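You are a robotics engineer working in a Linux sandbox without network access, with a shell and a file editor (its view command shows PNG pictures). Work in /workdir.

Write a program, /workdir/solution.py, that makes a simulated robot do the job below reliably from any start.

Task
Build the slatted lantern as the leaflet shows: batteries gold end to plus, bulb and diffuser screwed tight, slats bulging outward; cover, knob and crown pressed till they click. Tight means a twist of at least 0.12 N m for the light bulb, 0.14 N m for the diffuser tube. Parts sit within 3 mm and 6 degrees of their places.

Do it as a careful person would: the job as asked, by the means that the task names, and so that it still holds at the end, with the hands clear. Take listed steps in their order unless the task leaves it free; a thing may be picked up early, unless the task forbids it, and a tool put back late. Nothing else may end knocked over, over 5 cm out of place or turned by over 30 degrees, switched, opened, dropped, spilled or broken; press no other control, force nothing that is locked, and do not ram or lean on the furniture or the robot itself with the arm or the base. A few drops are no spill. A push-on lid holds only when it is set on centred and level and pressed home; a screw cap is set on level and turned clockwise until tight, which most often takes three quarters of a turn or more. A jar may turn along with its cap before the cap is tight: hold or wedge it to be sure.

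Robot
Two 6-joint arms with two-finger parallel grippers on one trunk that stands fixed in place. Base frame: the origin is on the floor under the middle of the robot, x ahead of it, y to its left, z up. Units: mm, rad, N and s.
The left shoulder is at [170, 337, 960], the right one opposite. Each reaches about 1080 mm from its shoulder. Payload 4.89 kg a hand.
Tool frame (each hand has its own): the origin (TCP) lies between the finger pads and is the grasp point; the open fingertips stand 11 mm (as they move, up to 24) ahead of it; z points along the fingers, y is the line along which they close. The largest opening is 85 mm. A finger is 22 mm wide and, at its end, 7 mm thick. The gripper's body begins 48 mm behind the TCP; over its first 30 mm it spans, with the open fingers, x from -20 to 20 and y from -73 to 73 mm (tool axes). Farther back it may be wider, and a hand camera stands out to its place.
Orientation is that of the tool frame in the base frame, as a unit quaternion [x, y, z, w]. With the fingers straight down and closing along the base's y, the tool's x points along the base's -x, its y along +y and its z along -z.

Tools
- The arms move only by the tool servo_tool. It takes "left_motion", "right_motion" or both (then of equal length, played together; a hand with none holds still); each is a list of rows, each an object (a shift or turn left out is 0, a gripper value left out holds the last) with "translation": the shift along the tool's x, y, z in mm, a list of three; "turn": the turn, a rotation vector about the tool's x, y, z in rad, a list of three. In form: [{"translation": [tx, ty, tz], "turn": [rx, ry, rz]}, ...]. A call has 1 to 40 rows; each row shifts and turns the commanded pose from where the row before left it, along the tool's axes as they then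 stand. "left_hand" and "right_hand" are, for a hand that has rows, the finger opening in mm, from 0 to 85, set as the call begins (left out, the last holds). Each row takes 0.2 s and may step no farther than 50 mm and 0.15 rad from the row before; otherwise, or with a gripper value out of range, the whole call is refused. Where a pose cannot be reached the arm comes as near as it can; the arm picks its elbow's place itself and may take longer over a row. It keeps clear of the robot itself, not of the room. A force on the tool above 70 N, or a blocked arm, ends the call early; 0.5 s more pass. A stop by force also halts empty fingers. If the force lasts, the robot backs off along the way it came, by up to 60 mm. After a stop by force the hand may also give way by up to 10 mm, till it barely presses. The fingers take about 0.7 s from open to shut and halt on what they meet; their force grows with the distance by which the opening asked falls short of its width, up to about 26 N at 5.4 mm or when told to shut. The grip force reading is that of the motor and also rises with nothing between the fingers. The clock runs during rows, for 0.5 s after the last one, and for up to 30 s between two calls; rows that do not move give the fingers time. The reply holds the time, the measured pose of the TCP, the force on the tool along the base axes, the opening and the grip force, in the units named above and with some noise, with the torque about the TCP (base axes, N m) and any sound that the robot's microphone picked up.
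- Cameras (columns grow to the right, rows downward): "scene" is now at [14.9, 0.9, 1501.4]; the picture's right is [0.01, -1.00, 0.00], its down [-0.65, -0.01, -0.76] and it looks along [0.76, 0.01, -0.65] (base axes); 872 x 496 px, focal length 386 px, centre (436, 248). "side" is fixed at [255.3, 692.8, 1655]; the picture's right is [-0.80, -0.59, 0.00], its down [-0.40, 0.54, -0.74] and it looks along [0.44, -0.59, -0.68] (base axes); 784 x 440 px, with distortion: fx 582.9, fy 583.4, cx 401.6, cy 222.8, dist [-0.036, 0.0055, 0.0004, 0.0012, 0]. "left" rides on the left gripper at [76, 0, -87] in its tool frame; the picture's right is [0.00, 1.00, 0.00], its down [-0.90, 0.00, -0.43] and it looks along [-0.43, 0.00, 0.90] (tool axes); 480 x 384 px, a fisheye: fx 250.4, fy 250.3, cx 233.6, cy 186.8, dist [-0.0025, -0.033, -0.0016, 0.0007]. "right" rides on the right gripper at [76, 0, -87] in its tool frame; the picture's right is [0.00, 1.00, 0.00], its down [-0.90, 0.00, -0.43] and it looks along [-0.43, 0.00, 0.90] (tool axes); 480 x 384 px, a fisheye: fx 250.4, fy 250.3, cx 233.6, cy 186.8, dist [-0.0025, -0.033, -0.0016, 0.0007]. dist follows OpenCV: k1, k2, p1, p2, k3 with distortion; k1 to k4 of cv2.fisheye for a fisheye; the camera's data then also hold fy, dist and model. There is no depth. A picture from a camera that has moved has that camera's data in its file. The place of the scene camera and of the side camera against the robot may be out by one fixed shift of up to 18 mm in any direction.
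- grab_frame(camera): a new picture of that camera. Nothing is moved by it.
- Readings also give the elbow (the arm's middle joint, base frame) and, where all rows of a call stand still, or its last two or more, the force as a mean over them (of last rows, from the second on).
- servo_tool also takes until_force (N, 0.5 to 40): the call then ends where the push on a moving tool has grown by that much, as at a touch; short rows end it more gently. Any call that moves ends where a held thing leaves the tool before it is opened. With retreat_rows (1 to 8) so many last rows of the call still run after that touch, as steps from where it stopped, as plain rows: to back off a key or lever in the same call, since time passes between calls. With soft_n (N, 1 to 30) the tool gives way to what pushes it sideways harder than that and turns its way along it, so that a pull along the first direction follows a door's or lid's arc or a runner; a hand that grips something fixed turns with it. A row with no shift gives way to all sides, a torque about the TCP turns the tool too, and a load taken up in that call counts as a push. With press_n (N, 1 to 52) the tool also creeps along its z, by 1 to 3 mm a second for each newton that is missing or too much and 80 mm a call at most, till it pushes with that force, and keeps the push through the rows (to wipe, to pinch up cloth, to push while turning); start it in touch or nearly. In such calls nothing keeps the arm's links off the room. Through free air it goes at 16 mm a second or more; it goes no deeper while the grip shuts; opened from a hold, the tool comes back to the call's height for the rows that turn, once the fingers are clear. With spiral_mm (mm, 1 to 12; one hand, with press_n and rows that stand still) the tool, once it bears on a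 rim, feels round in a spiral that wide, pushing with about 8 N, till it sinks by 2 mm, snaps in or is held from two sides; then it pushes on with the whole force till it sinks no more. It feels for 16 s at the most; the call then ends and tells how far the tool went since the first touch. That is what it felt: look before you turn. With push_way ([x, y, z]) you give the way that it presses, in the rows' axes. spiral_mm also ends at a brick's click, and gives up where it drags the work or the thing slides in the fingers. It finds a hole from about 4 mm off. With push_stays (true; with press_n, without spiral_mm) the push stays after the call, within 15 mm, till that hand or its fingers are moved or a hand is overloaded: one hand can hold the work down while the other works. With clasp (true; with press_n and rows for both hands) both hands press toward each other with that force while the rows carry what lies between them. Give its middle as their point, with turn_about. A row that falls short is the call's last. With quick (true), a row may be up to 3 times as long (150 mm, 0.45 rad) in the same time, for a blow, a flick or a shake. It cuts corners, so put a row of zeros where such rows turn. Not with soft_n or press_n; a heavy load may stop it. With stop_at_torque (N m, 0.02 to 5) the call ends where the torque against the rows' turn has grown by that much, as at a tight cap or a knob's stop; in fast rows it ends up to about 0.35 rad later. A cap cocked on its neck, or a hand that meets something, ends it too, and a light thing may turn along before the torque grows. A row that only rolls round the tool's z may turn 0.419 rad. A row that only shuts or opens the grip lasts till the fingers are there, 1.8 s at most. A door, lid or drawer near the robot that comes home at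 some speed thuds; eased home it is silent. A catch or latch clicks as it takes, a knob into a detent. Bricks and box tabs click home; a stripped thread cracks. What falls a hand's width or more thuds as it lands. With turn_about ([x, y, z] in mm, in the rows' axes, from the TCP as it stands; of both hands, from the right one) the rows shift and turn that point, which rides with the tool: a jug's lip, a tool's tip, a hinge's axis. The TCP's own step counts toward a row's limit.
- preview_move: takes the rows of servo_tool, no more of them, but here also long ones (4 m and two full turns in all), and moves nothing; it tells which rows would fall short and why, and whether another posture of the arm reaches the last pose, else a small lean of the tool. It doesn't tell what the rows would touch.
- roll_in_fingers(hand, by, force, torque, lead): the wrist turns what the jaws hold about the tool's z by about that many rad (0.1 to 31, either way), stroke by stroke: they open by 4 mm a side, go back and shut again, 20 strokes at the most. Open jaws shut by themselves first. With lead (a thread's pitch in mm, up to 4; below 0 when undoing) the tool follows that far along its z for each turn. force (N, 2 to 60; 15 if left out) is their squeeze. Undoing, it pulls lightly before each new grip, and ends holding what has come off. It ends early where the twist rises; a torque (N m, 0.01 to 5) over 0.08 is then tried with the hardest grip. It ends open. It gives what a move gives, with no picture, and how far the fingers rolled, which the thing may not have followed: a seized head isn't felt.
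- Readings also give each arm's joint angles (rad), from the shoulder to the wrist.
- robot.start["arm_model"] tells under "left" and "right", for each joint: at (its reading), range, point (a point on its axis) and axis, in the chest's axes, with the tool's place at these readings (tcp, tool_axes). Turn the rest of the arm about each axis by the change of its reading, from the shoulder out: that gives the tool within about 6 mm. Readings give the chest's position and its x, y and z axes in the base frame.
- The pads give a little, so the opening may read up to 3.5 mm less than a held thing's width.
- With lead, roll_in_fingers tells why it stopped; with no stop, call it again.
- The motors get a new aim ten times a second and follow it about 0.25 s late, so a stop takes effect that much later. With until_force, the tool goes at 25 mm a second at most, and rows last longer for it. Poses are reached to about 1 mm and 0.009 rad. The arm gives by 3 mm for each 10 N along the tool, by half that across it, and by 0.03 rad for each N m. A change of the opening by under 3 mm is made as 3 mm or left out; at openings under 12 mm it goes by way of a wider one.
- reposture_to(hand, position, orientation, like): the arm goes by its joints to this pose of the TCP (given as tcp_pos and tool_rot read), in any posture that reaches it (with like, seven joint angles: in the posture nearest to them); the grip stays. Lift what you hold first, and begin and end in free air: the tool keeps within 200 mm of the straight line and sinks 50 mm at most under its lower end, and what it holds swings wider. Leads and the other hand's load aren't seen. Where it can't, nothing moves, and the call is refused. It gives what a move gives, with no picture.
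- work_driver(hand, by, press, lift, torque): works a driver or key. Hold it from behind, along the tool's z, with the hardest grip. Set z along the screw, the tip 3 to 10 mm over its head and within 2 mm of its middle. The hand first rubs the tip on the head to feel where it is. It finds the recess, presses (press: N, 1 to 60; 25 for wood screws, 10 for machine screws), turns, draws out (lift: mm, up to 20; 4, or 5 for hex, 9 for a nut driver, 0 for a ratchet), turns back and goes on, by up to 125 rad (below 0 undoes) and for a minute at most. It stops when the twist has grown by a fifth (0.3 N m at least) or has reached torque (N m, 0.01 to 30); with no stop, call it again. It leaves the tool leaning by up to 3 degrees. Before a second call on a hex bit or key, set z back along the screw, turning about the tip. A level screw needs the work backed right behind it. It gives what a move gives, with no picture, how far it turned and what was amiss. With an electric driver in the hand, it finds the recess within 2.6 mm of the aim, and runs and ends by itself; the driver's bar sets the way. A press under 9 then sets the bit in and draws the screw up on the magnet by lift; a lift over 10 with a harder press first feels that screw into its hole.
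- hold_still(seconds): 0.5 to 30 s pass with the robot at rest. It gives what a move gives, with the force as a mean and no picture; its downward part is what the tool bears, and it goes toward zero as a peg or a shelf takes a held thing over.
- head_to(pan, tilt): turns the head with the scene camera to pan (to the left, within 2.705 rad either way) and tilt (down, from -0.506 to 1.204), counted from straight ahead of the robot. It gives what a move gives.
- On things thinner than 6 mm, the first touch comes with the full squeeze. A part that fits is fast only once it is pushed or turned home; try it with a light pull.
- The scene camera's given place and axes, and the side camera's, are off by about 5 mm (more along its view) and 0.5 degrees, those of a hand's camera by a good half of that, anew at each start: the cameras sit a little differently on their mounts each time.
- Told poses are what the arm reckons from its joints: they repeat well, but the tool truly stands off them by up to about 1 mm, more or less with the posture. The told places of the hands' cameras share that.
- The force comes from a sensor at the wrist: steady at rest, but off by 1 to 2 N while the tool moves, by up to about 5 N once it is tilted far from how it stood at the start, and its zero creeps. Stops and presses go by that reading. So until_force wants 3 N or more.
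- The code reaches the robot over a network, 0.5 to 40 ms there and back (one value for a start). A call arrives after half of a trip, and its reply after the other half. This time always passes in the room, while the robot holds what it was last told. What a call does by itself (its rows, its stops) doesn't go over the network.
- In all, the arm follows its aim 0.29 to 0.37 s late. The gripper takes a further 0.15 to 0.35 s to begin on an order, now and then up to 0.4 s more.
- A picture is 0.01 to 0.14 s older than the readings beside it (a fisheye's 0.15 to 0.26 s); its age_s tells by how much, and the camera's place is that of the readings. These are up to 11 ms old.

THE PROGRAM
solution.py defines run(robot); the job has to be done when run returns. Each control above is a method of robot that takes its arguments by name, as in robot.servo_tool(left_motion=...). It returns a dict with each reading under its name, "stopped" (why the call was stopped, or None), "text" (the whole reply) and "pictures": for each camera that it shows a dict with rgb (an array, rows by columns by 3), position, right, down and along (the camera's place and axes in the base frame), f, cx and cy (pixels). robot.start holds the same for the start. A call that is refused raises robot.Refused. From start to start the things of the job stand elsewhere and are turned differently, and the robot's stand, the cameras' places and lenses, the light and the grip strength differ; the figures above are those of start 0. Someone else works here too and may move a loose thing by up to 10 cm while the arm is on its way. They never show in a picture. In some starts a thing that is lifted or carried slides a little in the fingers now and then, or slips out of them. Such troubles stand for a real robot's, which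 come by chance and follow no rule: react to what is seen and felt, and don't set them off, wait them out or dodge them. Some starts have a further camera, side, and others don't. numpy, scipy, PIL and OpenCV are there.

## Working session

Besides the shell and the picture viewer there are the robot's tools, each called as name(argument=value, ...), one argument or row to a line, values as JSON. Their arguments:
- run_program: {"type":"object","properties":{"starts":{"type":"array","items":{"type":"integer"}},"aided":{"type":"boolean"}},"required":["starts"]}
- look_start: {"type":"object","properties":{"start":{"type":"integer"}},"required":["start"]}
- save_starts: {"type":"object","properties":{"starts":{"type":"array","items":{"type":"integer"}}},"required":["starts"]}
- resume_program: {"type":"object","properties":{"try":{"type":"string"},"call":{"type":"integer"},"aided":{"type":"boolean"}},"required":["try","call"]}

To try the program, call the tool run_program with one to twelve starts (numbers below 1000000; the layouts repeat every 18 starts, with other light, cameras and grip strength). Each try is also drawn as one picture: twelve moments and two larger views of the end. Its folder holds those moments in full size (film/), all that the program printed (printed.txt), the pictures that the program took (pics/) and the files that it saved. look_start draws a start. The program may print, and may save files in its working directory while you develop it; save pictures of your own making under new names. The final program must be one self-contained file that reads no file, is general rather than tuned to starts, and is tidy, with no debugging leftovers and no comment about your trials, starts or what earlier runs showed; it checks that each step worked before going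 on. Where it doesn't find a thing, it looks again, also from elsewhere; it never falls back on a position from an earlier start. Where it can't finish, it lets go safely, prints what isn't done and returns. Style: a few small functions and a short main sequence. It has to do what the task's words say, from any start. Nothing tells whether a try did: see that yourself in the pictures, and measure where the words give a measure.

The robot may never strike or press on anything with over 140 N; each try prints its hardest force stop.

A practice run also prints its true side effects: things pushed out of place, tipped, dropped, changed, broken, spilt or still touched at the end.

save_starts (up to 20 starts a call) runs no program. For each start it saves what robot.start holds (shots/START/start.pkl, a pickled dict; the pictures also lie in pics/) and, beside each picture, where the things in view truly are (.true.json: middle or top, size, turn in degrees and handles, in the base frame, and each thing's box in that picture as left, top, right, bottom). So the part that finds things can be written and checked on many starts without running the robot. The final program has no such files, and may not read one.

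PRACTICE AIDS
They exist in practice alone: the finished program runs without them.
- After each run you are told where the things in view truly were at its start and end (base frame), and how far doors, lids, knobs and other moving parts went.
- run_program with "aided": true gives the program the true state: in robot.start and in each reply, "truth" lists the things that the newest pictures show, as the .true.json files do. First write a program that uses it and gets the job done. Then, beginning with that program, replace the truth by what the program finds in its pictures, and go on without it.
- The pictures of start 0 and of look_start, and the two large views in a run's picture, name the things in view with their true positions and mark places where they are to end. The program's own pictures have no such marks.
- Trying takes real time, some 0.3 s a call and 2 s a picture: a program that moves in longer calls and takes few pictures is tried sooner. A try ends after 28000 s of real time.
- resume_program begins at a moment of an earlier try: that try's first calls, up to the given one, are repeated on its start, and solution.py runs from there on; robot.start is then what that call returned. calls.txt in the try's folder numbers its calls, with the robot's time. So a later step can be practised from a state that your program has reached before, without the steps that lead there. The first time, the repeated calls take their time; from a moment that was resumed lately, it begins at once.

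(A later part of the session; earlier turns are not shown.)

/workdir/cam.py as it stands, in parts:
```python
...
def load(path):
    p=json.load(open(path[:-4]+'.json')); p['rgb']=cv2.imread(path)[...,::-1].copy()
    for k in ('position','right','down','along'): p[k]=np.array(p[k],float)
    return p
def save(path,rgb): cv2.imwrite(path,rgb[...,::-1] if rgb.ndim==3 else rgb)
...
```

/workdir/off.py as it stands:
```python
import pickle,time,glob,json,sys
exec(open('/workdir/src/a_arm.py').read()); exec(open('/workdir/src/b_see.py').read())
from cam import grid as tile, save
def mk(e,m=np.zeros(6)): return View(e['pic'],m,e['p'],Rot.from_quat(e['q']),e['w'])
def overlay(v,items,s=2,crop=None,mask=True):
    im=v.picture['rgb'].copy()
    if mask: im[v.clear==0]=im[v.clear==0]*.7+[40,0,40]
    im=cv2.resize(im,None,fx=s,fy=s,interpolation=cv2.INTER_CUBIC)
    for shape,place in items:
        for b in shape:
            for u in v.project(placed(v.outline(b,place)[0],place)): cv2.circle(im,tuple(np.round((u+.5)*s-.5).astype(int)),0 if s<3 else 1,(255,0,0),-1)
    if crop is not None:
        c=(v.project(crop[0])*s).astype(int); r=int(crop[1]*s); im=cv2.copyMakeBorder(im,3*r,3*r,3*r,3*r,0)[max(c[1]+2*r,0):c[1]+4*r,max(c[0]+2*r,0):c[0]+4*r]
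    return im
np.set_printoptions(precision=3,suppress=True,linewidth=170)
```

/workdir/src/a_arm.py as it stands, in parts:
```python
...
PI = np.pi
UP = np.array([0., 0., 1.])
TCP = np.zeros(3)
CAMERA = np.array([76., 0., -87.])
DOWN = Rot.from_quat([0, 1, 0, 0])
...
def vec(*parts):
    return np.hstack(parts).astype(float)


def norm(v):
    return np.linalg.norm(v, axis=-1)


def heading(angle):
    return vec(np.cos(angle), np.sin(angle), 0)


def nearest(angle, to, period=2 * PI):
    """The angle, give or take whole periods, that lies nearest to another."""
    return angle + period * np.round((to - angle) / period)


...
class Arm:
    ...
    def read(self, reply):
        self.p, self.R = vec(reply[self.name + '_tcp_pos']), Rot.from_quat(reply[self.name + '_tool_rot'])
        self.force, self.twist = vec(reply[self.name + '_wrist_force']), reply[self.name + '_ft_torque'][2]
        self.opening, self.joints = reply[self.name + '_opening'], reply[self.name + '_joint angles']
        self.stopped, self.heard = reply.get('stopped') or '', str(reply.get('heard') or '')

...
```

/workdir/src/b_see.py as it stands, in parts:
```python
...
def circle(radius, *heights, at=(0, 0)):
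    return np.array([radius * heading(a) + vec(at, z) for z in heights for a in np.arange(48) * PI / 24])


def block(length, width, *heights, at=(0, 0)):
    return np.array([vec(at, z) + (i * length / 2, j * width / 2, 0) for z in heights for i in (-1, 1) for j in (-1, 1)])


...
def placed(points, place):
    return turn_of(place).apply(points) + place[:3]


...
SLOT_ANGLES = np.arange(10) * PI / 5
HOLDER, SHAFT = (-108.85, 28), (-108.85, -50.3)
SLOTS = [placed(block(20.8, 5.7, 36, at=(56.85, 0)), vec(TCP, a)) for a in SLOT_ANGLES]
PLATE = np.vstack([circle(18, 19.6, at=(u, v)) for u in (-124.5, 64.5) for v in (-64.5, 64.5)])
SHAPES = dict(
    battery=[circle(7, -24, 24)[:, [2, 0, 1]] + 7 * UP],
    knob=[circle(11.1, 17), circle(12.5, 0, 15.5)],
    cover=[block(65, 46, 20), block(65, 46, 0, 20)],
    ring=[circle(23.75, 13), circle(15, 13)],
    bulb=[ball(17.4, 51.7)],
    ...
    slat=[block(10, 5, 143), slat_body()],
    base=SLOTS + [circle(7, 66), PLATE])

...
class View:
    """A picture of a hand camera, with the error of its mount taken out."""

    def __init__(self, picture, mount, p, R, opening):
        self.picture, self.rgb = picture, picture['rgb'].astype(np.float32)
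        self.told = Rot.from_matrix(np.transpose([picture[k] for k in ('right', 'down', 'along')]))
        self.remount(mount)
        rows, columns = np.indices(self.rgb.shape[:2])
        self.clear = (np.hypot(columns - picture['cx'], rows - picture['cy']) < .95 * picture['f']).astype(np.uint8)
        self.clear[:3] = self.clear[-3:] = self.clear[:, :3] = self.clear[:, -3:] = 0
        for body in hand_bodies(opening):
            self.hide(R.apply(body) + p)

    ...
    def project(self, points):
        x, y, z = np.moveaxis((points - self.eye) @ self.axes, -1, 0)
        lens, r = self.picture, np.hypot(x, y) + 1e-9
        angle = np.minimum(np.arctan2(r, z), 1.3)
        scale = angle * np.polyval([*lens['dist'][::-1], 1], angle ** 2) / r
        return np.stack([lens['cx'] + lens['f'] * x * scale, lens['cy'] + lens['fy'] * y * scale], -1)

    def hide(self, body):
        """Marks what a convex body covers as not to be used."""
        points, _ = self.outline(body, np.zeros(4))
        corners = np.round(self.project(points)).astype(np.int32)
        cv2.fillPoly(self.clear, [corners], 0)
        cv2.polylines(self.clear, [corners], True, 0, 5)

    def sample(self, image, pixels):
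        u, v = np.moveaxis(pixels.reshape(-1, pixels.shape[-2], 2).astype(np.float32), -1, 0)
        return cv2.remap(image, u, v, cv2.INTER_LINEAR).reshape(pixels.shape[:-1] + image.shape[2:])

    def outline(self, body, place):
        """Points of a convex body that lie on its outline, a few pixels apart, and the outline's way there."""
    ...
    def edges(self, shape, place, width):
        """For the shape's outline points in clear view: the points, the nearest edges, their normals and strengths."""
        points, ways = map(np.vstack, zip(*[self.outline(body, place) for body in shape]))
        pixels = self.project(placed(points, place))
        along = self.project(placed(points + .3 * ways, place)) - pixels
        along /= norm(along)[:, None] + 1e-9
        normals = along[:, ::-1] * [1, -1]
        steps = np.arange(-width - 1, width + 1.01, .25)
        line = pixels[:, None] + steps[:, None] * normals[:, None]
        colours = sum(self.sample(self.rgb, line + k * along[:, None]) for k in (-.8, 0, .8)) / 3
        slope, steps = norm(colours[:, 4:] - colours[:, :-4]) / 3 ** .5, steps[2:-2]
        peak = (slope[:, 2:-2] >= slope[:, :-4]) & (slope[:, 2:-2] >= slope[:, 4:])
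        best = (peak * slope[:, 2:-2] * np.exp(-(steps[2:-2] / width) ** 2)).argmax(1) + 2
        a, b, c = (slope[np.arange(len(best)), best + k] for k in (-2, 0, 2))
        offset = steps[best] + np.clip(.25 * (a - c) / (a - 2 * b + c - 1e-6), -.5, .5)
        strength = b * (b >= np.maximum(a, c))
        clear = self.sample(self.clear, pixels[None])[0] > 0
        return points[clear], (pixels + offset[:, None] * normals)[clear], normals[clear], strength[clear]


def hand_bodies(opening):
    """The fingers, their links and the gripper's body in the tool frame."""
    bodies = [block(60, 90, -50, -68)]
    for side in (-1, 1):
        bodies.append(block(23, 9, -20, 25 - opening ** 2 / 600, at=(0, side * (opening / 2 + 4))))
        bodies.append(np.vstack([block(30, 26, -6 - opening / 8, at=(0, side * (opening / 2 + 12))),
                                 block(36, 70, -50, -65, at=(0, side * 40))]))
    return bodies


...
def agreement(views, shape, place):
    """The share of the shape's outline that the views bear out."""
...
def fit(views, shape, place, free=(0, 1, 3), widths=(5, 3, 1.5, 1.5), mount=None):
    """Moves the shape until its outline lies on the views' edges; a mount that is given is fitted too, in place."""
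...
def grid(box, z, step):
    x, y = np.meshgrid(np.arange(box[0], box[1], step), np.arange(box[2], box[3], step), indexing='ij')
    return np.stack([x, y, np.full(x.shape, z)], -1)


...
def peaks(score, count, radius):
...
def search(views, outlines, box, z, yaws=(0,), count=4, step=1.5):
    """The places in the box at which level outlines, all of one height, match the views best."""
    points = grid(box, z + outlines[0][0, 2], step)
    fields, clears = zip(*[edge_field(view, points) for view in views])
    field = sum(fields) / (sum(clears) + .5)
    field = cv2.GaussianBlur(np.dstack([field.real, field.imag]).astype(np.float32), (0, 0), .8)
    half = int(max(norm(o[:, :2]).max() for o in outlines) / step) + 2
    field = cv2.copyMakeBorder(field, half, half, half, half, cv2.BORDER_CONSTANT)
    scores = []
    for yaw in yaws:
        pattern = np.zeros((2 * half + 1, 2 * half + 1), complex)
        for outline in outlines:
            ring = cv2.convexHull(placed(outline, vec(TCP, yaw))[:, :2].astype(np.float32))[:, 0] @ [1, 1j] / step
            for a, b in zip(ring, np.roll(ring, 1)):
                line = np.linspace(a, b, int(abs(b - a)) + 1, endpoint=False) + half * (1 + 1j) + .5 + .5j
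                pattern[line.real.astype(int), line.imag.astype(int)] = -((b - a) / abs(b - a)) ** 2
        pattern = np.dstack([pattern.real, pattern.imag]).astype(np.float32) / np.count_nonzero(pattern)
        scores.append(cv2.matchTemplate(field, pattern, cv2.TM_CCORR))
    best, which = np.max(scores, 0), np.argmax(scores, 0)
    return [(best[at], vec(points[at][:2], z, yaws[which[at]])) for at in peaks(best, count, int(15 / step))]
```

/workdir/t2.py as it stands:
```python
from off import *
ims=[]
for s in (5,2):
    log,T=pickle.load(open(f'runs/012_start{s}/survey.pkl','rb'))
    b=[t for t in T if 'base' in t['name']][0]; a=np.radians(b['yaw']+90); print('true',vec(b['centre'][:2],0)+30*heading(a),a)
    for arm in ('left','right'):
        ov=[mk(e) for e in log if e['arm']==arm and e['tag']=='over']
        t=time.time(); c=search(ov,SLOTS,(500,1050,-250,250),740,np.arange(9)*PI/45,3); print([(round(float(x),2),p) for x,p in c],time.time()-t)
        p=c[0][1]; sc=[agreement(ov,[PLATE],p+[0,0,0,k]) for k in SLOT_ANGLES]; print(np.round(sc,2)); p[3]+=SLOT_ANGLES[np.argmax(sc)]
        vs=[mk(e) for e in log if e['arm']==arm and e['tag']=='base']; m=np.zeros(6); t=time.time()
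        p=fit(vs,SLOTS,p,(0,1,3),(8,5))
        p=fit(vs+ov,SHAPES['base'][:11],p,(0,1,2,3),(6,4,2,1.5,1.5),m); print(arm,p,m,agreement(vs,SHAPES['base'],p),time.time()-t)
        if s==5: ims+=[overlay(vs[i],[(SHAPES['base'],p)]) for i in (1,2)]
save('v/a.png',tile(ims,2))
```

View /workdir/v/a.png

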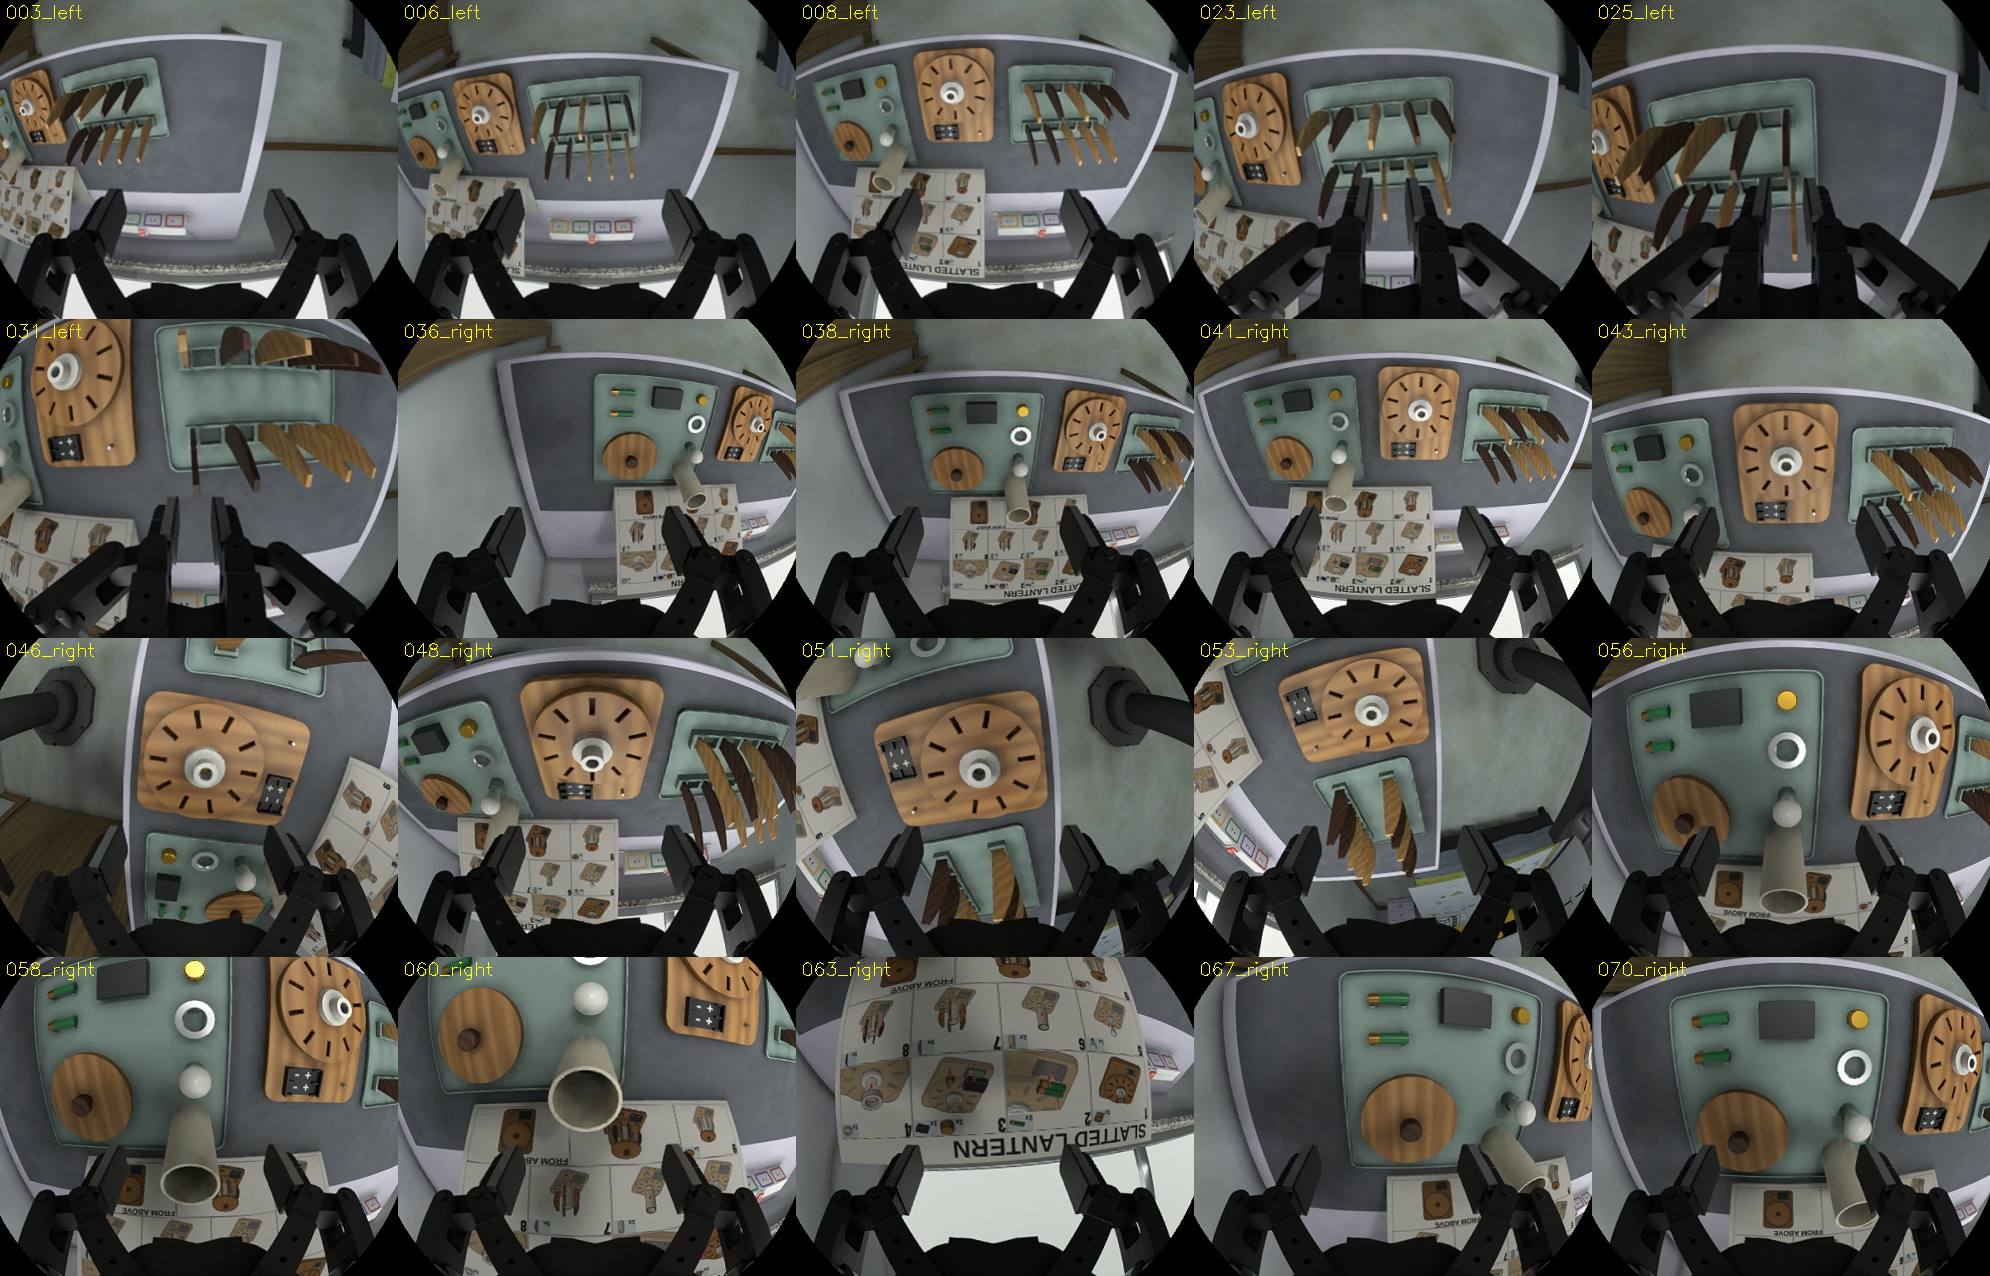

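```bash
cd /workdir && sed -i 's|pattern = np.dstack(\[pattern.real, pattern.imag\]).astype(np.float32) / np.count_nonzero(pattern)|pattern = (np.dstack([pattern.real, pattern.imag]) / np.count_nonzero(pattern)).astype(np.float32)|' src/b_see.py && python3 t2.py
```

```text
true [754.  -6.   0.] 3.141592653589793
[(0.53, array([756.5,  -7. , 740. ,   0. ])), (0.18, array([663.5, -73. , 740. ,   0. ])), (0.17, array([642.5  , -19.   , 740.   ,   0.209]))] 0.13845443725585938
[0.47 0.25 0.28 0.28 0.28 0.74 0.32 0.24 0.32 0.2 ]
left [755.92   -6.553 739.91    3.144] [-0.694  0.149  2.244  0.005  0.001 -0.005] 0.8429447852760736 0.21681571006774902
[(0.56, array([755.,  -7., 740.,   0.])), (0.17, array([644.   ,   9.5  , 740.   ,   0.349])), (0.17, array([641.  , -11.5 , 740.  ,   0.07]))] 0.11656737327575684
[0.46 0.29 0.31 0.27 0.33 0.73 0.3  0.28 0.32 0.3 ]
right [756.262  -5.828 739.859   3.145] [-1.021 -0.409  1.197 -0.001  0.003  0.004] 0.8353808353808354 0.21132349967956543
true [775.959  -3.43    0.   ] 0.05235987755982989
[(0.46, array([774.5 ,  -4.  , 740.  ,   0.07])), (0.15, array([ 654.5, -113.5,  740. ,    0. ])), (0.15, array([728.  , 101.  , 740.  ,   0.14]))] 0.11247134208679199
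[0.65 0.3  0.27 0.29 0.29 0.46 0.29 0.26 0.29 0.25]
left [773.419  -5.055 741.005   0.044] [-2.228  1.127  1.589  0.002 -0.     0.004] 0.8695652173913043 0.21518588066101074
[(0.41, array([773.  ,  -7.  , 740.  ,   0.07])), (0.16, array([767.   ,  56.   , 740.   ,   0.349])), (0.15, array([749. ,  54.5, 740. ,   0. ]))] 0.11094331741333008
[0.49 0.33 0.31 0.32 0.29 0.42 0.3  0.23 0.38 0.26]
right [773.825  -4.105 740.195   0.044] [-1.838  0.15  -3.662 -0.006  0.006 -0.001] 0.8642363293526084 0.21993708610534668
```

View /workdir/v/a.png

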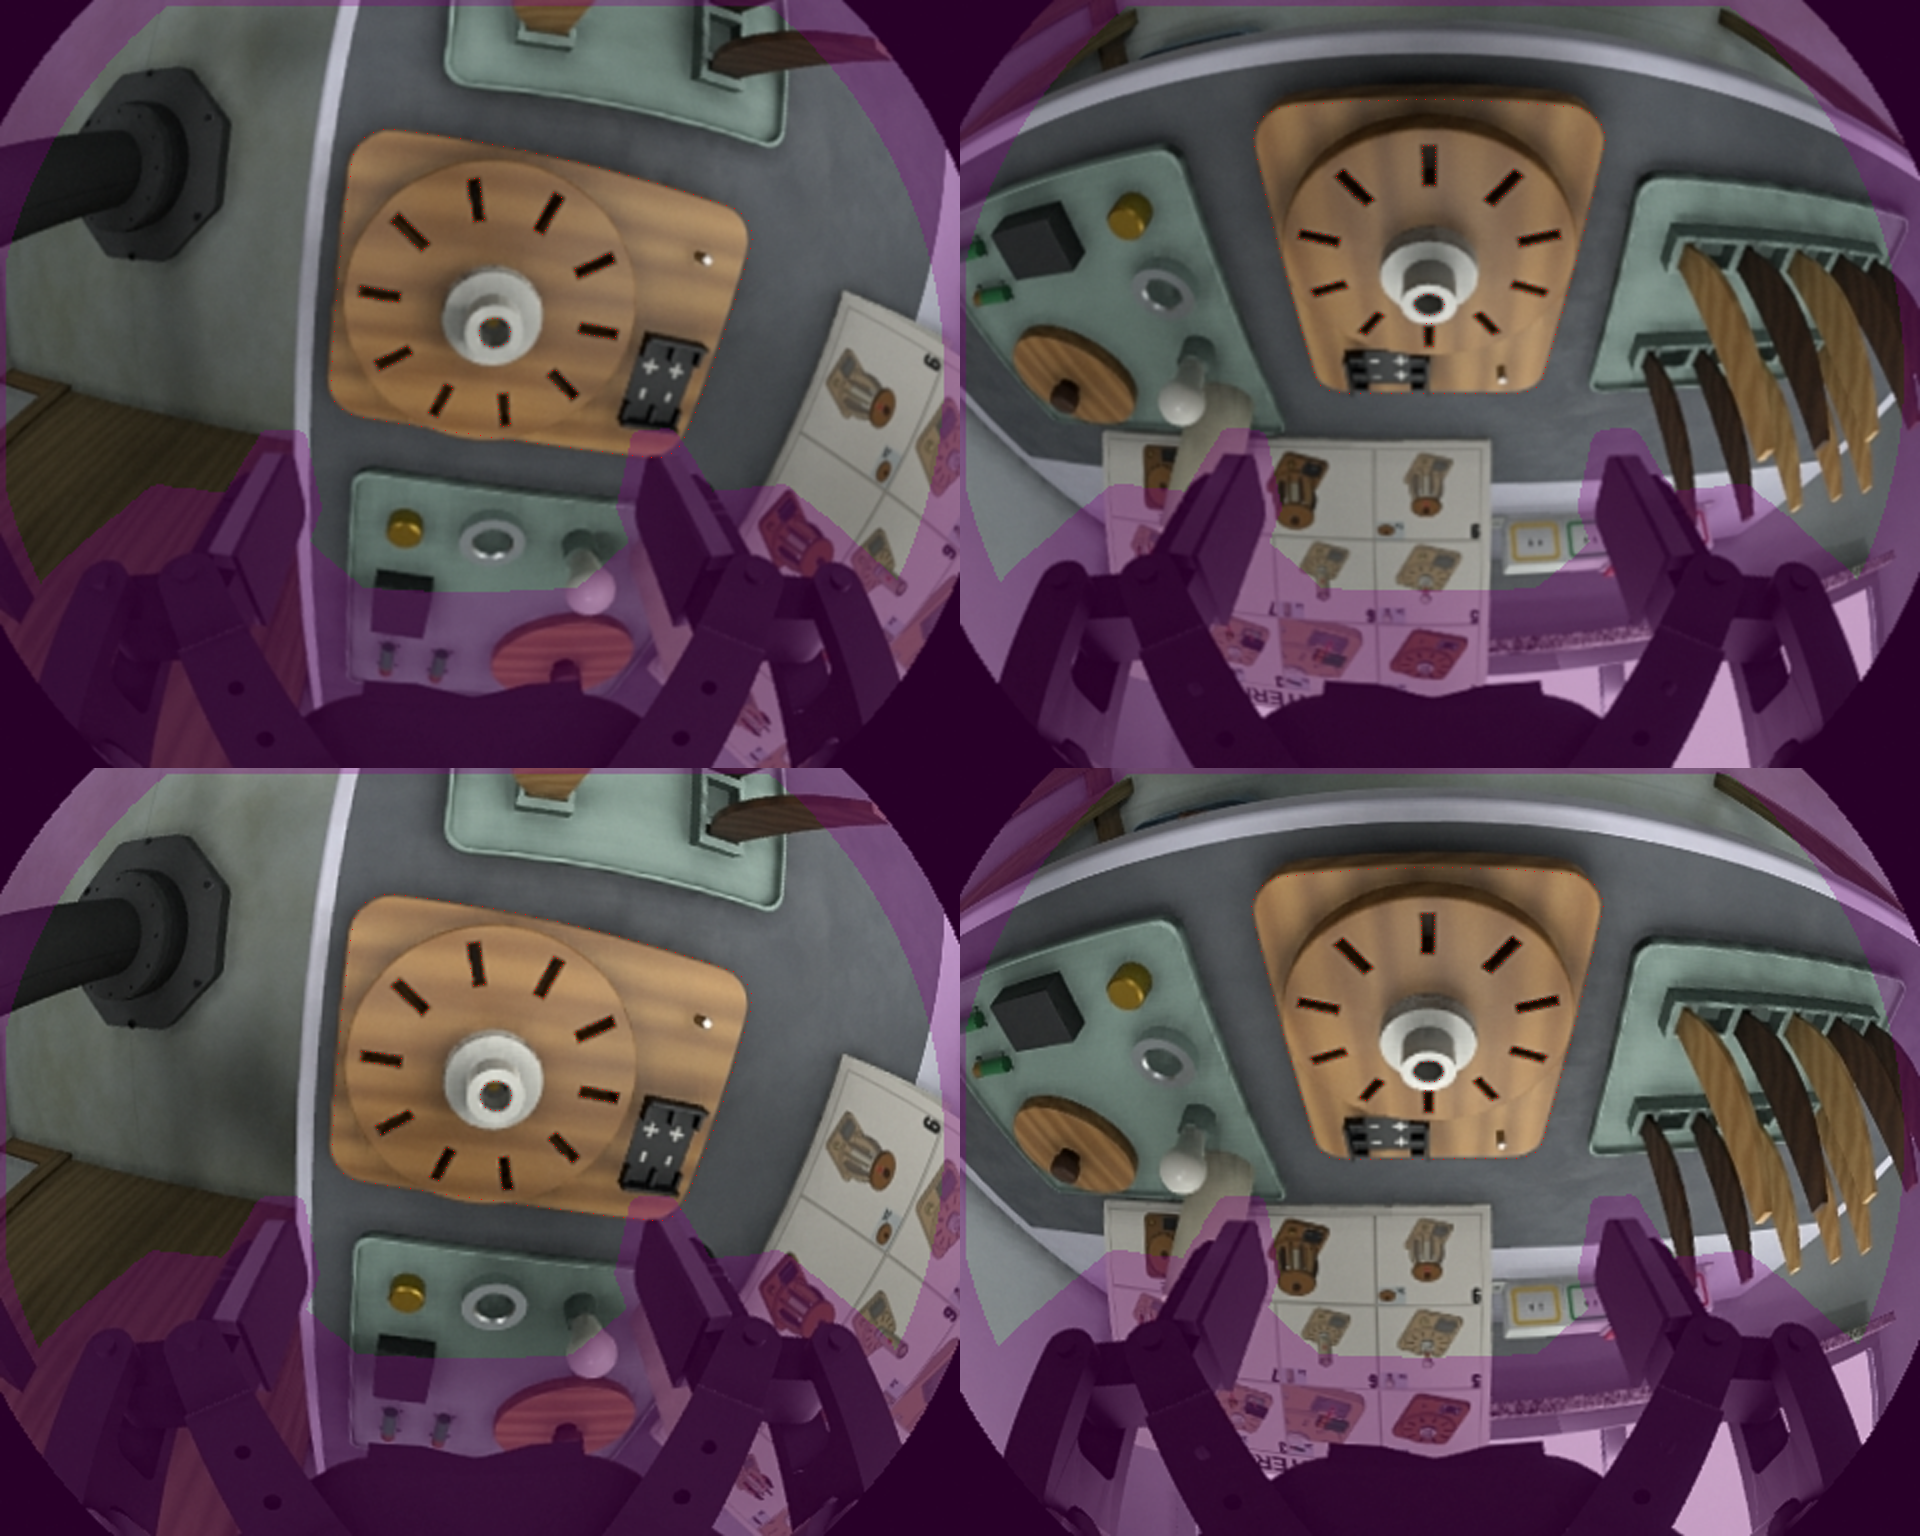

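```bash
cd /workdir && cat > t3.py <<'E'
from off import *
for i in range(0,18,3):
    d=pickle.load(open(f'shots/{i}/start.pkl','rb'))
    for s in ('left','right'):
        p=d['pictures'][s]; R=Rot.from_quat(d[s+'_tool_rot']); C=Rot.from_matrix(np.transpose([p[k] for k in('right','down','along')]))
        print(i,s[0],R.inv().apply(vec(p['position'])-d[s+'_tcp_pos']).round(1),R.inv().apply(p['along']),round(p['f']),p['rgb'].shape,p.get('model'),end=' | ')
    print()
from scipy.optimize import minimize
def strength(views,shape,place):
    tot=[]
    for v in views:
        pts,ways=map(np.vstack,zip(*[v.outline(b,place) for b in shape])); u=v.project(placed(pts,place)); t=v.project(placed(pts+.3*ways,place))-u; t/=norm(t)[:,None]; n=t[:,::-1]*[1,-1]
        g=norm(np.stack([map_coordinates(v.rgb[...,c],(u+.7*n).T[::-1],order=1)-map_coordinates(v.rgb[...,c],(u-.7*n).T[::-1],order=1) for c in range(3)],1))
        tot+=list(np.sqrt(g[v.sample(v.clear,u[None])[0]>0]))
    return np.mean(tot)
def dims(name,sets,f,x0):
    r=minimize(lambda x:-sum(strength(v,f(x),p) for v,p in sets),x0,method='Nelder-Mead',options=dict(initial_simplex=np.vstack([x0,x0+np.eye(len(x0))*.8]),xatol=.03,maxfev=500)); print(name,r.x,r.fun); return r.x
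if __name__=='__main__':
  sets=[];S={}
  for s in (5,2):
    log,T=pickle.load(open(f'runs/012_start{s}/survey.pkl','rb'))
    for arm in ('left','right'):
        ov=[mk(e) for e in log if e['arm']==arm and e['tag']=='over']
        p=search(ov,SLOTS,(500,1050,-250,250),740,np.arange(9)*PI/45,3)[0][1]; p[3]+=PI*(s==5)
        vs=[mk(e) for e in log if e['arm']==arm and e['tag']=='base']; m=np.zeros(6)
        p=fit(vs,SLOTS,p,(0,1,3),(8,5)); p=fit(vs+ov,SHAPES['base'][:11],p,(0,1,2,3),(6,4,2,1.5,1.5),m); sets.append((vs,p)); S[s,arm]=m,p
  pickle.dump(S,open('S.pkl','wb'))
  dims('plate',sets,lambda x:[np.vstack([circle(x[0],x[1],at=(u,v)) for u in (x[2]+x[0],x[3]-x[0]) for v in (-x[4]+x[0],x[4]-x[0])])],vec(18,19.6,-142.5,82.5,82.5))
  dims('disc',sets,lambda x:[circle(x[0],36)],vec(75))
  dims('hole',sets,lambda x:[circle(x[0],x[1]),circle(x[2],x[1])],vec(7,66,13))
  dims('slot',sets,lambda x:[placed(block(x[0],x[1],36,at=(x[2],0)),vec(TCP,a)) for a in SLOT_ANGLES],vec(20.8,5.7,56.85))
E
python3 t3.py
```

```text
0 l [ 76.5  -0.2 -87.4] [-0.43  -0.     0.903] 250 (384, 480, 3) fisheye | 0 r [ 76.1  -0.  -87.1] [-0.43  -0.001  0.903] 250 (384, 480, 3) fisheye | 
3 l [ 76.5  -0.1 -87.4] [-0.43  -0.     0.903] 250 (384, 480, 3) fisheye | 3 r [ 76.1  -0.1 -87.5] [-0.429 -0.     0.903] 250 (384, 480, 3) fisheye | 
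6 l [ 76.2   0.3 -87.3] [-0.429 -0.002  0.903] 250 (384, 480, 3) fisheye | 6 r [ 76.7   0.3 -87.5] [-0.43  -0.002  0.903] 250 (384, 480, 3) fisheye | 
9 l [ 76.5  -0.1 -87.4] [-0.43  -0.002  0.903] 250 (384, 480, 3) fisheye | 9 r [ 75.8  -0.1 -87.7] [-0.431 -0.002  0.902] 250 (384, 480, 3) fisheye | 
12 l [ 76.5  -0.3 -87.1] [-0.431 -0.     0.903] 250 (384, 480, 3) fisheye | 12 r [ 76.   -0.5 -87.4] [-0.431  0.001  0.902] 250 (384, 480, 3) fisheye | 
15 l [ 76.2   0.  -87.4] [-0.43  -0.     0.903] 250 (384, 480, 3) fisheye | 15 r [ 76.8   0.3 -87.7] [-0.43  -0.002  0.903] 250 (384, 480, 3) fisheye | 
plate [  22.131   19.805 -139.842   83.932   81.769] -27.331764221191406
disc [74.938] -20.82149314880371
hole [ 7.151 66.087 13.032] -34.56589126586914
slot [20.635  5.556 56.891] -36.115257263183594
```

```bash
cd /workdir && python3 - <<'E'
s=open('src/b_see.py').read()
s=s.replace("PLATE = np.vstack([circle(18, 19.6, at=(u, v)) for u in (-124.5, 64.5) for v in (-64.5, 64.5)])","PLATE = np.vstack([circle(22, 20, at=(u, v)) for u in (-118, 62) for v in (-60, 60)])")
s=s.replace("block(20.8, 5.7, 36, at=(56.85, 0))","block(20.7, 5.6, 36, at=(56.9, 0))").replace("circle(7, 66), PLATE","circle(7.1, 66), PLATE")
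s=s.replace("def __init__(self, picture, mount, p, R, opening):","def __init__(self, picture, mount, opening):")
s=s.replace("""        for body in hand_bodies(opening):
            self.hide(R.apply(body) + p)""","""        for body in hand_bodies(opening):
            self.hide((self.told * CAMERA_AXES.inv()).apply(body - CAMERA) + picture['position'])""")
s=s.replace("bodies = [block(60, 90, -50, -68)]","bodies = [block(42, 90, -50, -68)]")
s=s.replace("""block(30, 26, -6 - opening / 8, at=(0, side * (opening / 2 + 12))),
                                 block(36, 70, -50, -65, at=(0, side * 40))""","""block(26, 24, -11 - opening ** 2 / 600, at=(0, side * (opening / 2 + 14))),
                                 block(36, 54, -55, -65, at=(0, side * 45))""")
open('src/b_see.py','w').write(s)
s=open('src/a_arm.py').read()
s=s.replace("CAMERA = np.array([76., 0., -87.])","CAMERA, CAMERA_AXES = np.array([76., 0., -87.]), Rot.from_euler('YZ', [-.4445, PI / 2])")
open('src/a_arm.py','w').write(s)
s=open('off.py').read()
s=s.replace("View(e['pic'],m,e['p'],Rot.from_quat(e['q']),e['w'])","View(e['pic'],m,e['w'])")
open('off.py','w').write(s)
E
cat > t4.py <<'E'
from t3 import *
print(CAMERA_AXES.as_matrix().T.ravel())
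S=pickle.load(open('S.pkl','rb')); ims=[]; sets={}
TOP=dict(battery=([block(48,14,7)],np.arange(18)*PI/18),knob=([circle(11.5,17)],[0]),cover=([block(65,46,20)],np.arange(36)*PI/36),ring=(SHAPES['ring'],[0]),bulb=([circle(18,52)],[0]),tube=([circle(27,130)],[0]),crown=([circle(68.6,14)],[0]))
for s in (5,2):
    log,T=pickle.load(open(f'runs/012_start{s}/survey.pkl','rb')); m,b=S[s,'right']
    ov=[mk(e,m) for e in log if e['arm']=='right' and e['tag']=='over']
    cl={e['tag']:mk(e,m) for e in log if e['arm']=='right' and e['tag'] not in('over','base')}
    for n,(o,yaws) in TOP.items():
        t=time.time(); c=search(ov,o,(520,1060,-600,100),744,yaws,4); t=time.time()-t
        p=fit(list(cl.values())+ov,SHAPES[n],c[0][1],(0,1,2,3)); sets.setdefault(n,[]).append((list(cl.values()),p))
        print(n,' '.join(f"{x:.2f}@{q[0]:.0f},{q[1]:.0f}" for x,q in c),f'{t:.1f}s',p,round(agreement(ov,SHAPES[n],p),2),[t['centre'][:2] for t in T if n in t['name']])
        v=cl['bulb' if n=='tube' else n]; ims.append(overlay(v,[(SHAPES[n],p)],4,(p[:3]+UP*(110 if n=='tube' else 50 if n=='bulb' else 10),32),False))
save('v/a.png',tile(ims,7))
dims('knob',sets['knob'],lambda x:[circle(x[0],x[1]),circle(x[2],0,x[3])],vec(11.1,17,12.5,15.5))
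dims('ring',sets['ring'],lambda x:[circle(x[0],x[1]),circle(x[2],x[1])],vec(23.75,13,15))
dims('cover',sets['cover'],lambda x:[block(*x),block(x[0],x[1],0,x[2])],vec(65,46,20))
dims('tube',sets['tube'],lambda x:[circle(x[0],x[1]),circle(x[2],x[1]),circle(x[0],0,x[1])],vec(28.1,130,25.5))
dims('crown',sets['crown'],lambda x:[circle(x[0],x[1]),circle(x[2],x[3],x[4])],vec(68.6,13.8,15,23,37))
dims('battery',sets['battery'],lambda x:[circle(x[0],-x[1],x[1])[:,[2,0,1]]+7*UP],vec(7,24))
E
python3 t4.py
```

```text
0 l [ 76.5  -0.2 -87.4] [-0.43  -0.     0.903] 250 (384, 480, 3) fisheye | 0 r [ 76.1  -0.  -87.1] [-0.43  -0.001  0.903] 250 (384, 480, 3) fisheye | 
3 l [ 76.5  -0.1 -87.4] [-0.43  -0.     0.903] 250 (384, 480, 3) fisheye | 3 r [ 76.1  -0.1 -87.5] [-0.429 -0.     0.903] 250 (384, 480, 3) fisheye | 
6 l [ 76.2   0.3 -87.3] [-0.429 -0.002  0.903] 250 (384, 480, 3) fisheye | 6 r [ 76.7   0.3 -87.5] [-0.43  -0.002  0.903] 250 (384, 480, 3) fisheye | 
9 l [ 76.5  -0.1 -87.4] [-0.43  -0.002  0.903] 250 (384, 480, 3) fisheye | 9 r [ 75.8  -0.1 -87.7] [-0.431 -0.002  0.902] 250 (384, 480, 3) fisheye | 
12 l [ 76.5  -0.3 -87.1] [-0.431 -0.     0.903] 250 (384, 480, 3) fisheye | 12 r [ 76.   -0.5 -87.4] [-0.431  0.001  0.902] 250 (384, 480, 3) fisheye | 
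15 l [ 76.2   0.  -87.4] [-0.43  -0.     0.903] 250 (384, 480, 3) fisheye | 15 r [ 76.8   0.3 -87.7] [-0.43  -0.002  0.903] 250 (384, 480, 3) fisheye | 
[ 0.     1.     0.    -0.903  0.    -0.43  -0.43   0.     0.903]
battery 0.54@780,-364 0.49@664,42 0.48@664,-57 0.47@664,-40 0.3s [ 779.158 -363.727  743.658    1.567] 0.89 [[779.0, -364.0], [729.0, -364.0], [735.0, -268.0]]
knob 0.76@730,-180 0.54@790,-180 0.45@1015,-273 0.39@684,-72 0.0s [ 730.055 -179.775  744.167   -0.049] 0.9 [[730.0, -180.0]]
cover 0.61@734,-267 0.51@865,-32 0.40@1032,-285 0.36@868,-54 0.6s [ 735.118 -267.658  743.139    1.575] 0.97 [[735.0, -268.0]]
ring 0.76@793,-180 0.31@728,-180 0.27@908,-336 0.26@691,-72 0.1s [ 792.895 -179.601  742.916   -0.165] 0.93 [[793.0, -180.0]]
bulb 0.69@862,-178 0.47@756,-4 0.34@1036,-6 0.30@694,-32 0.1s [ 859.939 -179.535  742.595   -0.131] 0.7 []
tube 0.59@930,-186 0.22@788,-90 0.22@691,-264 0.22@666,-39 0.1s [ 934.787 -184.553  742.194    0.337] 0.66 []
crown 0.68@895,-334 0.27@724,15 0.23@896,-351 0.22@721,-22 0.1s [ 895.233 -334.446  742.985    0.019] 0.94 []
battery 0.45@638,24 0.43@640,8 0.43@679,-366 0.42@630,-364 0.3s [638.476  20.336 748.454   1.617] 0.82 [[679.0, -364.0], [629.0, -364.0], [624.0, -246.0]]
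knob 0.75@631,-180 0.60@692,-180 0.35@938,-108 0.32@936,14 0.0s [ 630.256 -180.067  744.167   -0.084] 0.87 [[630.0, -180.0]]
cover 0.51@625,-246 0.47@662,21 0.39@880,-15 0.38@670,-68 0.6s [ 624.253 -245.826  743.022    1.615] 0.87 [[624.0, -246.0]]
ring 0.76@692,-180 0.29@630,-186 0.29@790,16 0.26@799,-338 0.1s [ 693.144 -180.011  743.501   -0.019] 0.91 [[693.0, -180.0]]
bulb 0.65@762,-178 0.48@775,-4 0.34@656,-3 0.33@955,-2 0.1s [ 760.186 -180.028  743.59    -0.051] 0.72 []
tube 0.61@830,-186 0.24@638,-54 0.23@608,-200 0.22@638,-110 0.1s [ 835.111 -185.123  743.198    0.138] 0.67 []
crown 0.57@794,-334 0.25@750,28 0.23@970,-308 0.23@700,-24 0.1s [ 795.3   -334.957  743.279   -0.012] 0.93 []
knob [10.983 16.695 10.983 16.348] -16.599613189697266
ring [23.783 12.712 14.886] -20.339948654174805
cover [63.999 45.645 20.739] -10.971805572509766
tube [ 28.169 129.792  25.026] -15.321137428283691
crown [68.659 13.894 14.749 22.307 36.407] -10.237909317016602
battery [ 6.571 24.217] -11.703680038452148
```

View /workdir/v/a.png

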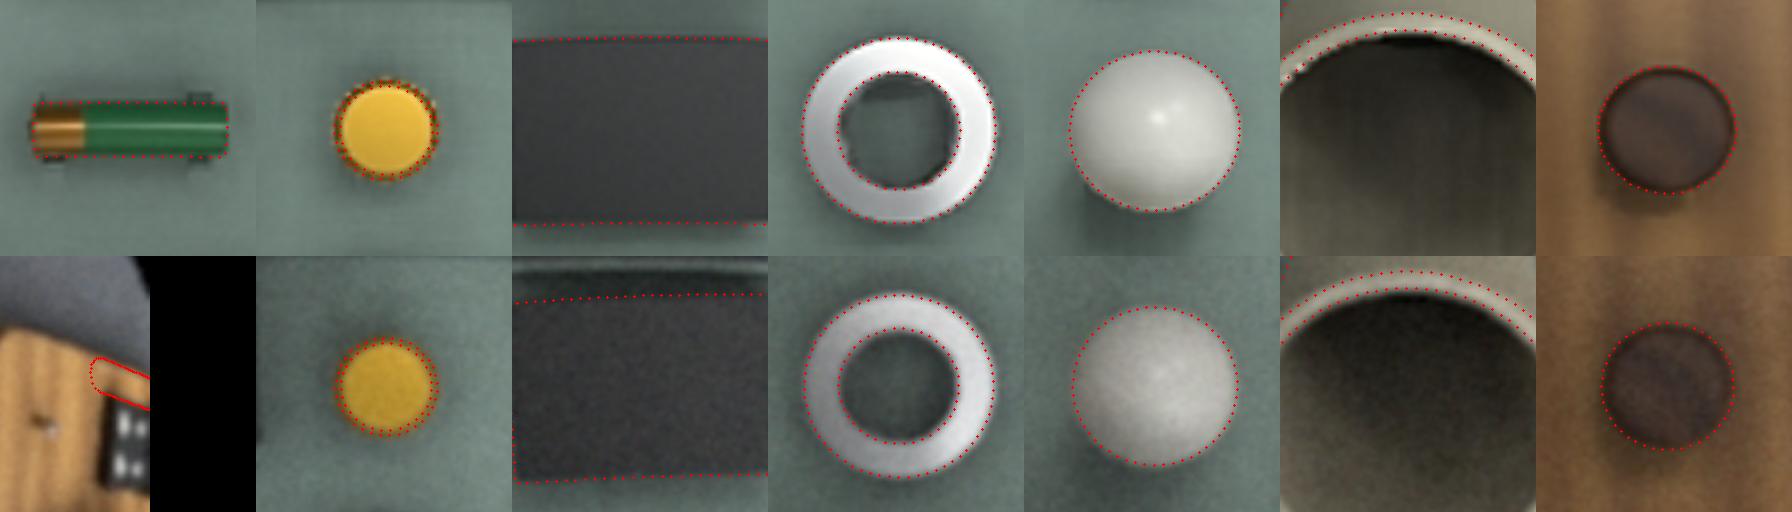

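```bash
cd /workdir && sed -i 's/^for i in range(0,18,3):/for i in []:/' t3.py
python3 - <<'E'
s=open('/workdir/src/b_see.py').read()
s+='''

def tints(view, points):
    """How warm, how green and how light the view is at the points, against its usual colour."""
    colour = view.sample(view.rgb, view.project(points)) + 8
    r, g, b = np.moveaxis(colour / (np.median(view.rgb[view.clear > 0], 0) + 8), -1, 0)
    return np.stack([(r - b) / (r + b), (2 * g - r - b) / (2 * g + r + b), (r + g + b) / 3], -1)


def search_slats(views, box, z, count):
    """The places in the box at which all views show wood all over an upright slat's face."""
    points, scores = grid(box, z, 2), []
    face = np.array([(x, 0, h) for h in (25, 50, 75, 100) for x in (2, -8, -18)] + [(0, 0, h) for h in range(110, 143, 6)])
    beside = np.array([(10, 0, 120), (10, 0, 60), (-16, 0, 138), (-31, 0, 62), (0, 0, 152)])
    for yaw in (0, PI):
        spots = points[:, :, None] + placed(np.vstack([face, beside]), vec(TCP, yaw))
        wood = [np.clip(tints(v, spots)[..., 0] * 6 - .2, 0, 1) for v in views]
        clear = [v.sample(v.clear, v.project(spots)) > 0 for v in views]
        wood = np.min(np.where(clear, wood, 1), 0) * (sum(clear) >= min(2, len(views)))
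        scores.append(wood[..., :len(face)].mean(-1) - .5 * wood[..., len(face):].mean(-1))
    best, which = np.max(scores, 0), np.argmax(scores, 0)
    return [(best[at], vec(points[at], which[at] * PI)) for at in peaks(best, count, 12)]
'''
open('/workdir/src/b_see.py','w').write(s)
E
cat > t5.py <<'E'
from t3 import *
S=pickle.load(open('S.pkl','rb')); ims=[]; sets=[]
for s in (5,2):
    log,T=pickle.load(open(f'runs/012_start{s}/survey.pkl','rb')); m,b=S[s,'left']
    ov=[mk(e,m) for e in log if e['arm']=='left' and e['tag']=='over']; cl=[mk(e,m) for e in log if e['tag']=='slat']
    t=time.time(); c=search_slats(ov,(560,1000,0,560),744,13); print(time.time()-t)
    for sc,p in c:
        tt=min([t for t in T if 'slat' in t['name']],key=lambda t:norm(vec(t['centre'][:2])-p[:2])); a=np.radians(tt['yaw']+180); tp=vec(tt['centre'][:2],0)+11*heading(a)
        q=fit(ov,SHAPES['slat'],p,(0,1,3),(3,2,1.5)); li=np.median([tints(v,placed(np.array([(0,0,h) for h in range(105,140,5)]),q))[:,2] for v in ov])
        print(f'{sc:.2f}',(p-vec(tp,0))[[0,1,3]],'fit',(q-vec(tp,a))[[0,1]],round(nearest(q[3]-a,0),2),round(agreement(ov,SHAPES['slat'],q),2),tt['name'],round(li,2))
        if sc>.6 and q[0]<tp[0]+5 and tp[0]<min(t['centre'][0] for t in T if 'slat' in t['name'])+50: sets.append((cl[:2]+ov,fit(cl[:2]+ov,SHAPES['slat'],vec(q[:3],nearest(a,0)),(0,1),(3,2,1.5))))
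    ims.append(overlay(cl[0],[(SHAPES['slat'],p) for v,p in sets[-5:]],4,(sets[-1][1][:3]*[1,0,1]+[0,cl[0].eye[1]-20,70],110),False))
save('v/a.png',tile(ims,2))
def body(x):
    h=np.linspace(0,x[0],27); w=np.polyval(np.polyfit([10,40,70,105,143],x[1:6],4),h)
    return [block(x[5],x[6],x[0]),np.array([(a,y,z) for z,k in zip(h,w) for a in (x[7],x[7]-k) for y in (-x[6]/2,x[6]/2)])]
dims('slat',sets,body,vec(143,20,28.5,31,24.5,10,5,5))
E
python3 t5.py
```

```text
Traceback (most recent call last):
  File "/workdir/t5.py", line 6, in <module>
    t=time.time(); c=search_slats(ov,(560,1000,0,560),744,13); print(time.time()-t)
                     ~~~~~~~~~~~~^^^^^^^^^^^^^^^^^^^^^^^^^^^^
  File "<string>", line 225, in search_slats
  File "<string>", line 213, in tints
  File "<string>", line 83, in sample
cv2.error: OpenCV(4.12.0) /io/opencv/modules/imgproc/src/imgwarp.cpp:1713: error: (-215:Assertion failed) dst.cols < SHRT_MAX && dst.rows < SHRT_MAX && src.cols < SHRT_MAX && src.rows < SHRT_MAX in function 'remap'
```

```bash
cd /workdir && sed -i 's/pixels.reshape(-1, pixels.shape\[-2\], 2)/pixels.reshape(len(pixels), -1, 2)/; s/self.sample(self.clear, pixels\[None\])\[0\] > 0/self.sample(self.clear, pixels) > 0/' src/b_see.py && python3 t5.py
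```

```text
1.0626842975616455
0.96 [-0.958 -1.959  0.   ] fit [-0.598 -1.968] -0.02 0.85 pale slat 0.84
0.96 [1.042 0.041 0.   ] fit [-1.221 -1.438] -0.02 0.86 pale slat 0.95
0.94 [-0.958 -2.959  0.   ] fit [-0.74  -0.076] 0.02 0.76 pale slat 0.65
0.94 [-0.958 -0.959  0.   ] fit [-1.476 -0.102] 0.01 0.86 pale slat 0.96
0.91 [-0.958 -0.959  0.   ] fit [-1.738 -0.026] 0.01 0.89 pale slat 0.94
0.80 [-72.958 -92.959   0.   ] fit [-71.869 -94.306] -0.15 0.4 pale slat 1.06
0.74 [ 23.042 -82.959   0.   ] fit [ 23.763 -82.753] -0.02 0.41 pale slat 1.02
0.69 [ -92.958 -126.959    3.142] fit [ -92.872 -127.624] 2.93 0.33 pale slat 1.12
0.68 [-12.958 -82.959   3.142] fit [-15.16 -82.14] 3.06 0.37 pale slat 1.18
0.65 [-102.958 -100.959    3.142] fit [-101.69  -103.475] -3.07 0.32 pale slat 1.07
0.63 [   5.042 -110.959    3.142] fit [   5.468 -114.425] -2.92 0.43 pale slat 1.09
0.62 [-2.958 -1.959  0.   ] fit [-0.458 -1.88 ] -0.02 0.84 dark slat 0.45
0.60 [-2.958 -0.959  0.   ] fit [-1.674  0.077] -0.01 0.81 dark slat 0.42
1.0213572978973389
0.96 [ 2.042 -1.041  0.   ] fit [ 0.336 -0.407] 0.03 0.82 pale slat 0.94
0.96 [ 1.042 -2.041  0.   ] fit [-0.513  0.193] 0.0 0.74 pale slat 0.79
0.95 [ 2.042 -2.041  0.   ] fit [-0.42  -1.837] -0.01 0.86 pale slat 0.98
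0.94 [ 2.042 -1.041  0.   ] fit [ 0.019 -0.155] 0.04 0.86 pale slat 0.84
0.83 [ 1.042 -1.041  0.   ] fit [-1.549 -1.635] -0.04 0.84 pale slat 0.83
0.76 [-65.958 -87.041   0.   ] fit [-64.933 -89.795] 0.16 0.37 dark slat 1.03
0.71 [ -1.958 -75.041   3.142] fit [ -3.13  -75.118] -3.04 0.45 dark slat 1.18
0.70 [  7.042 -84.041   3.142] fit [  5.956 -82.95 ] -3.06 0.46 pale slat 1.1
0.70 [ -34.958 -152.041    3.142] fit [ -35.87  -154.979] -2.7 0.27 pale slat 0.97
0.63 [  15.042 -134.041    3.142] fit [  16.442 -134.85 ] -3.13 0.43 pale slat 1.01
0.61 [-24.958   0.959   3.142] fit [-21.996   0.845] -3.12 0.37 pale slat 0.47
0.60 [ -36.958 -106.041    3.142] fit [ -33.238 -107.609] -3.05 0.41 pale slat 0.8
0.60 [-0.958 -0.041  0.   ] fit [-0.613 -0.121] 0.02 0.8 dark slat 0.45
slat [143.538  19.393  27.722  30.861  24.989  10.589   5.125   5.24 ] -56.230037689208984
```

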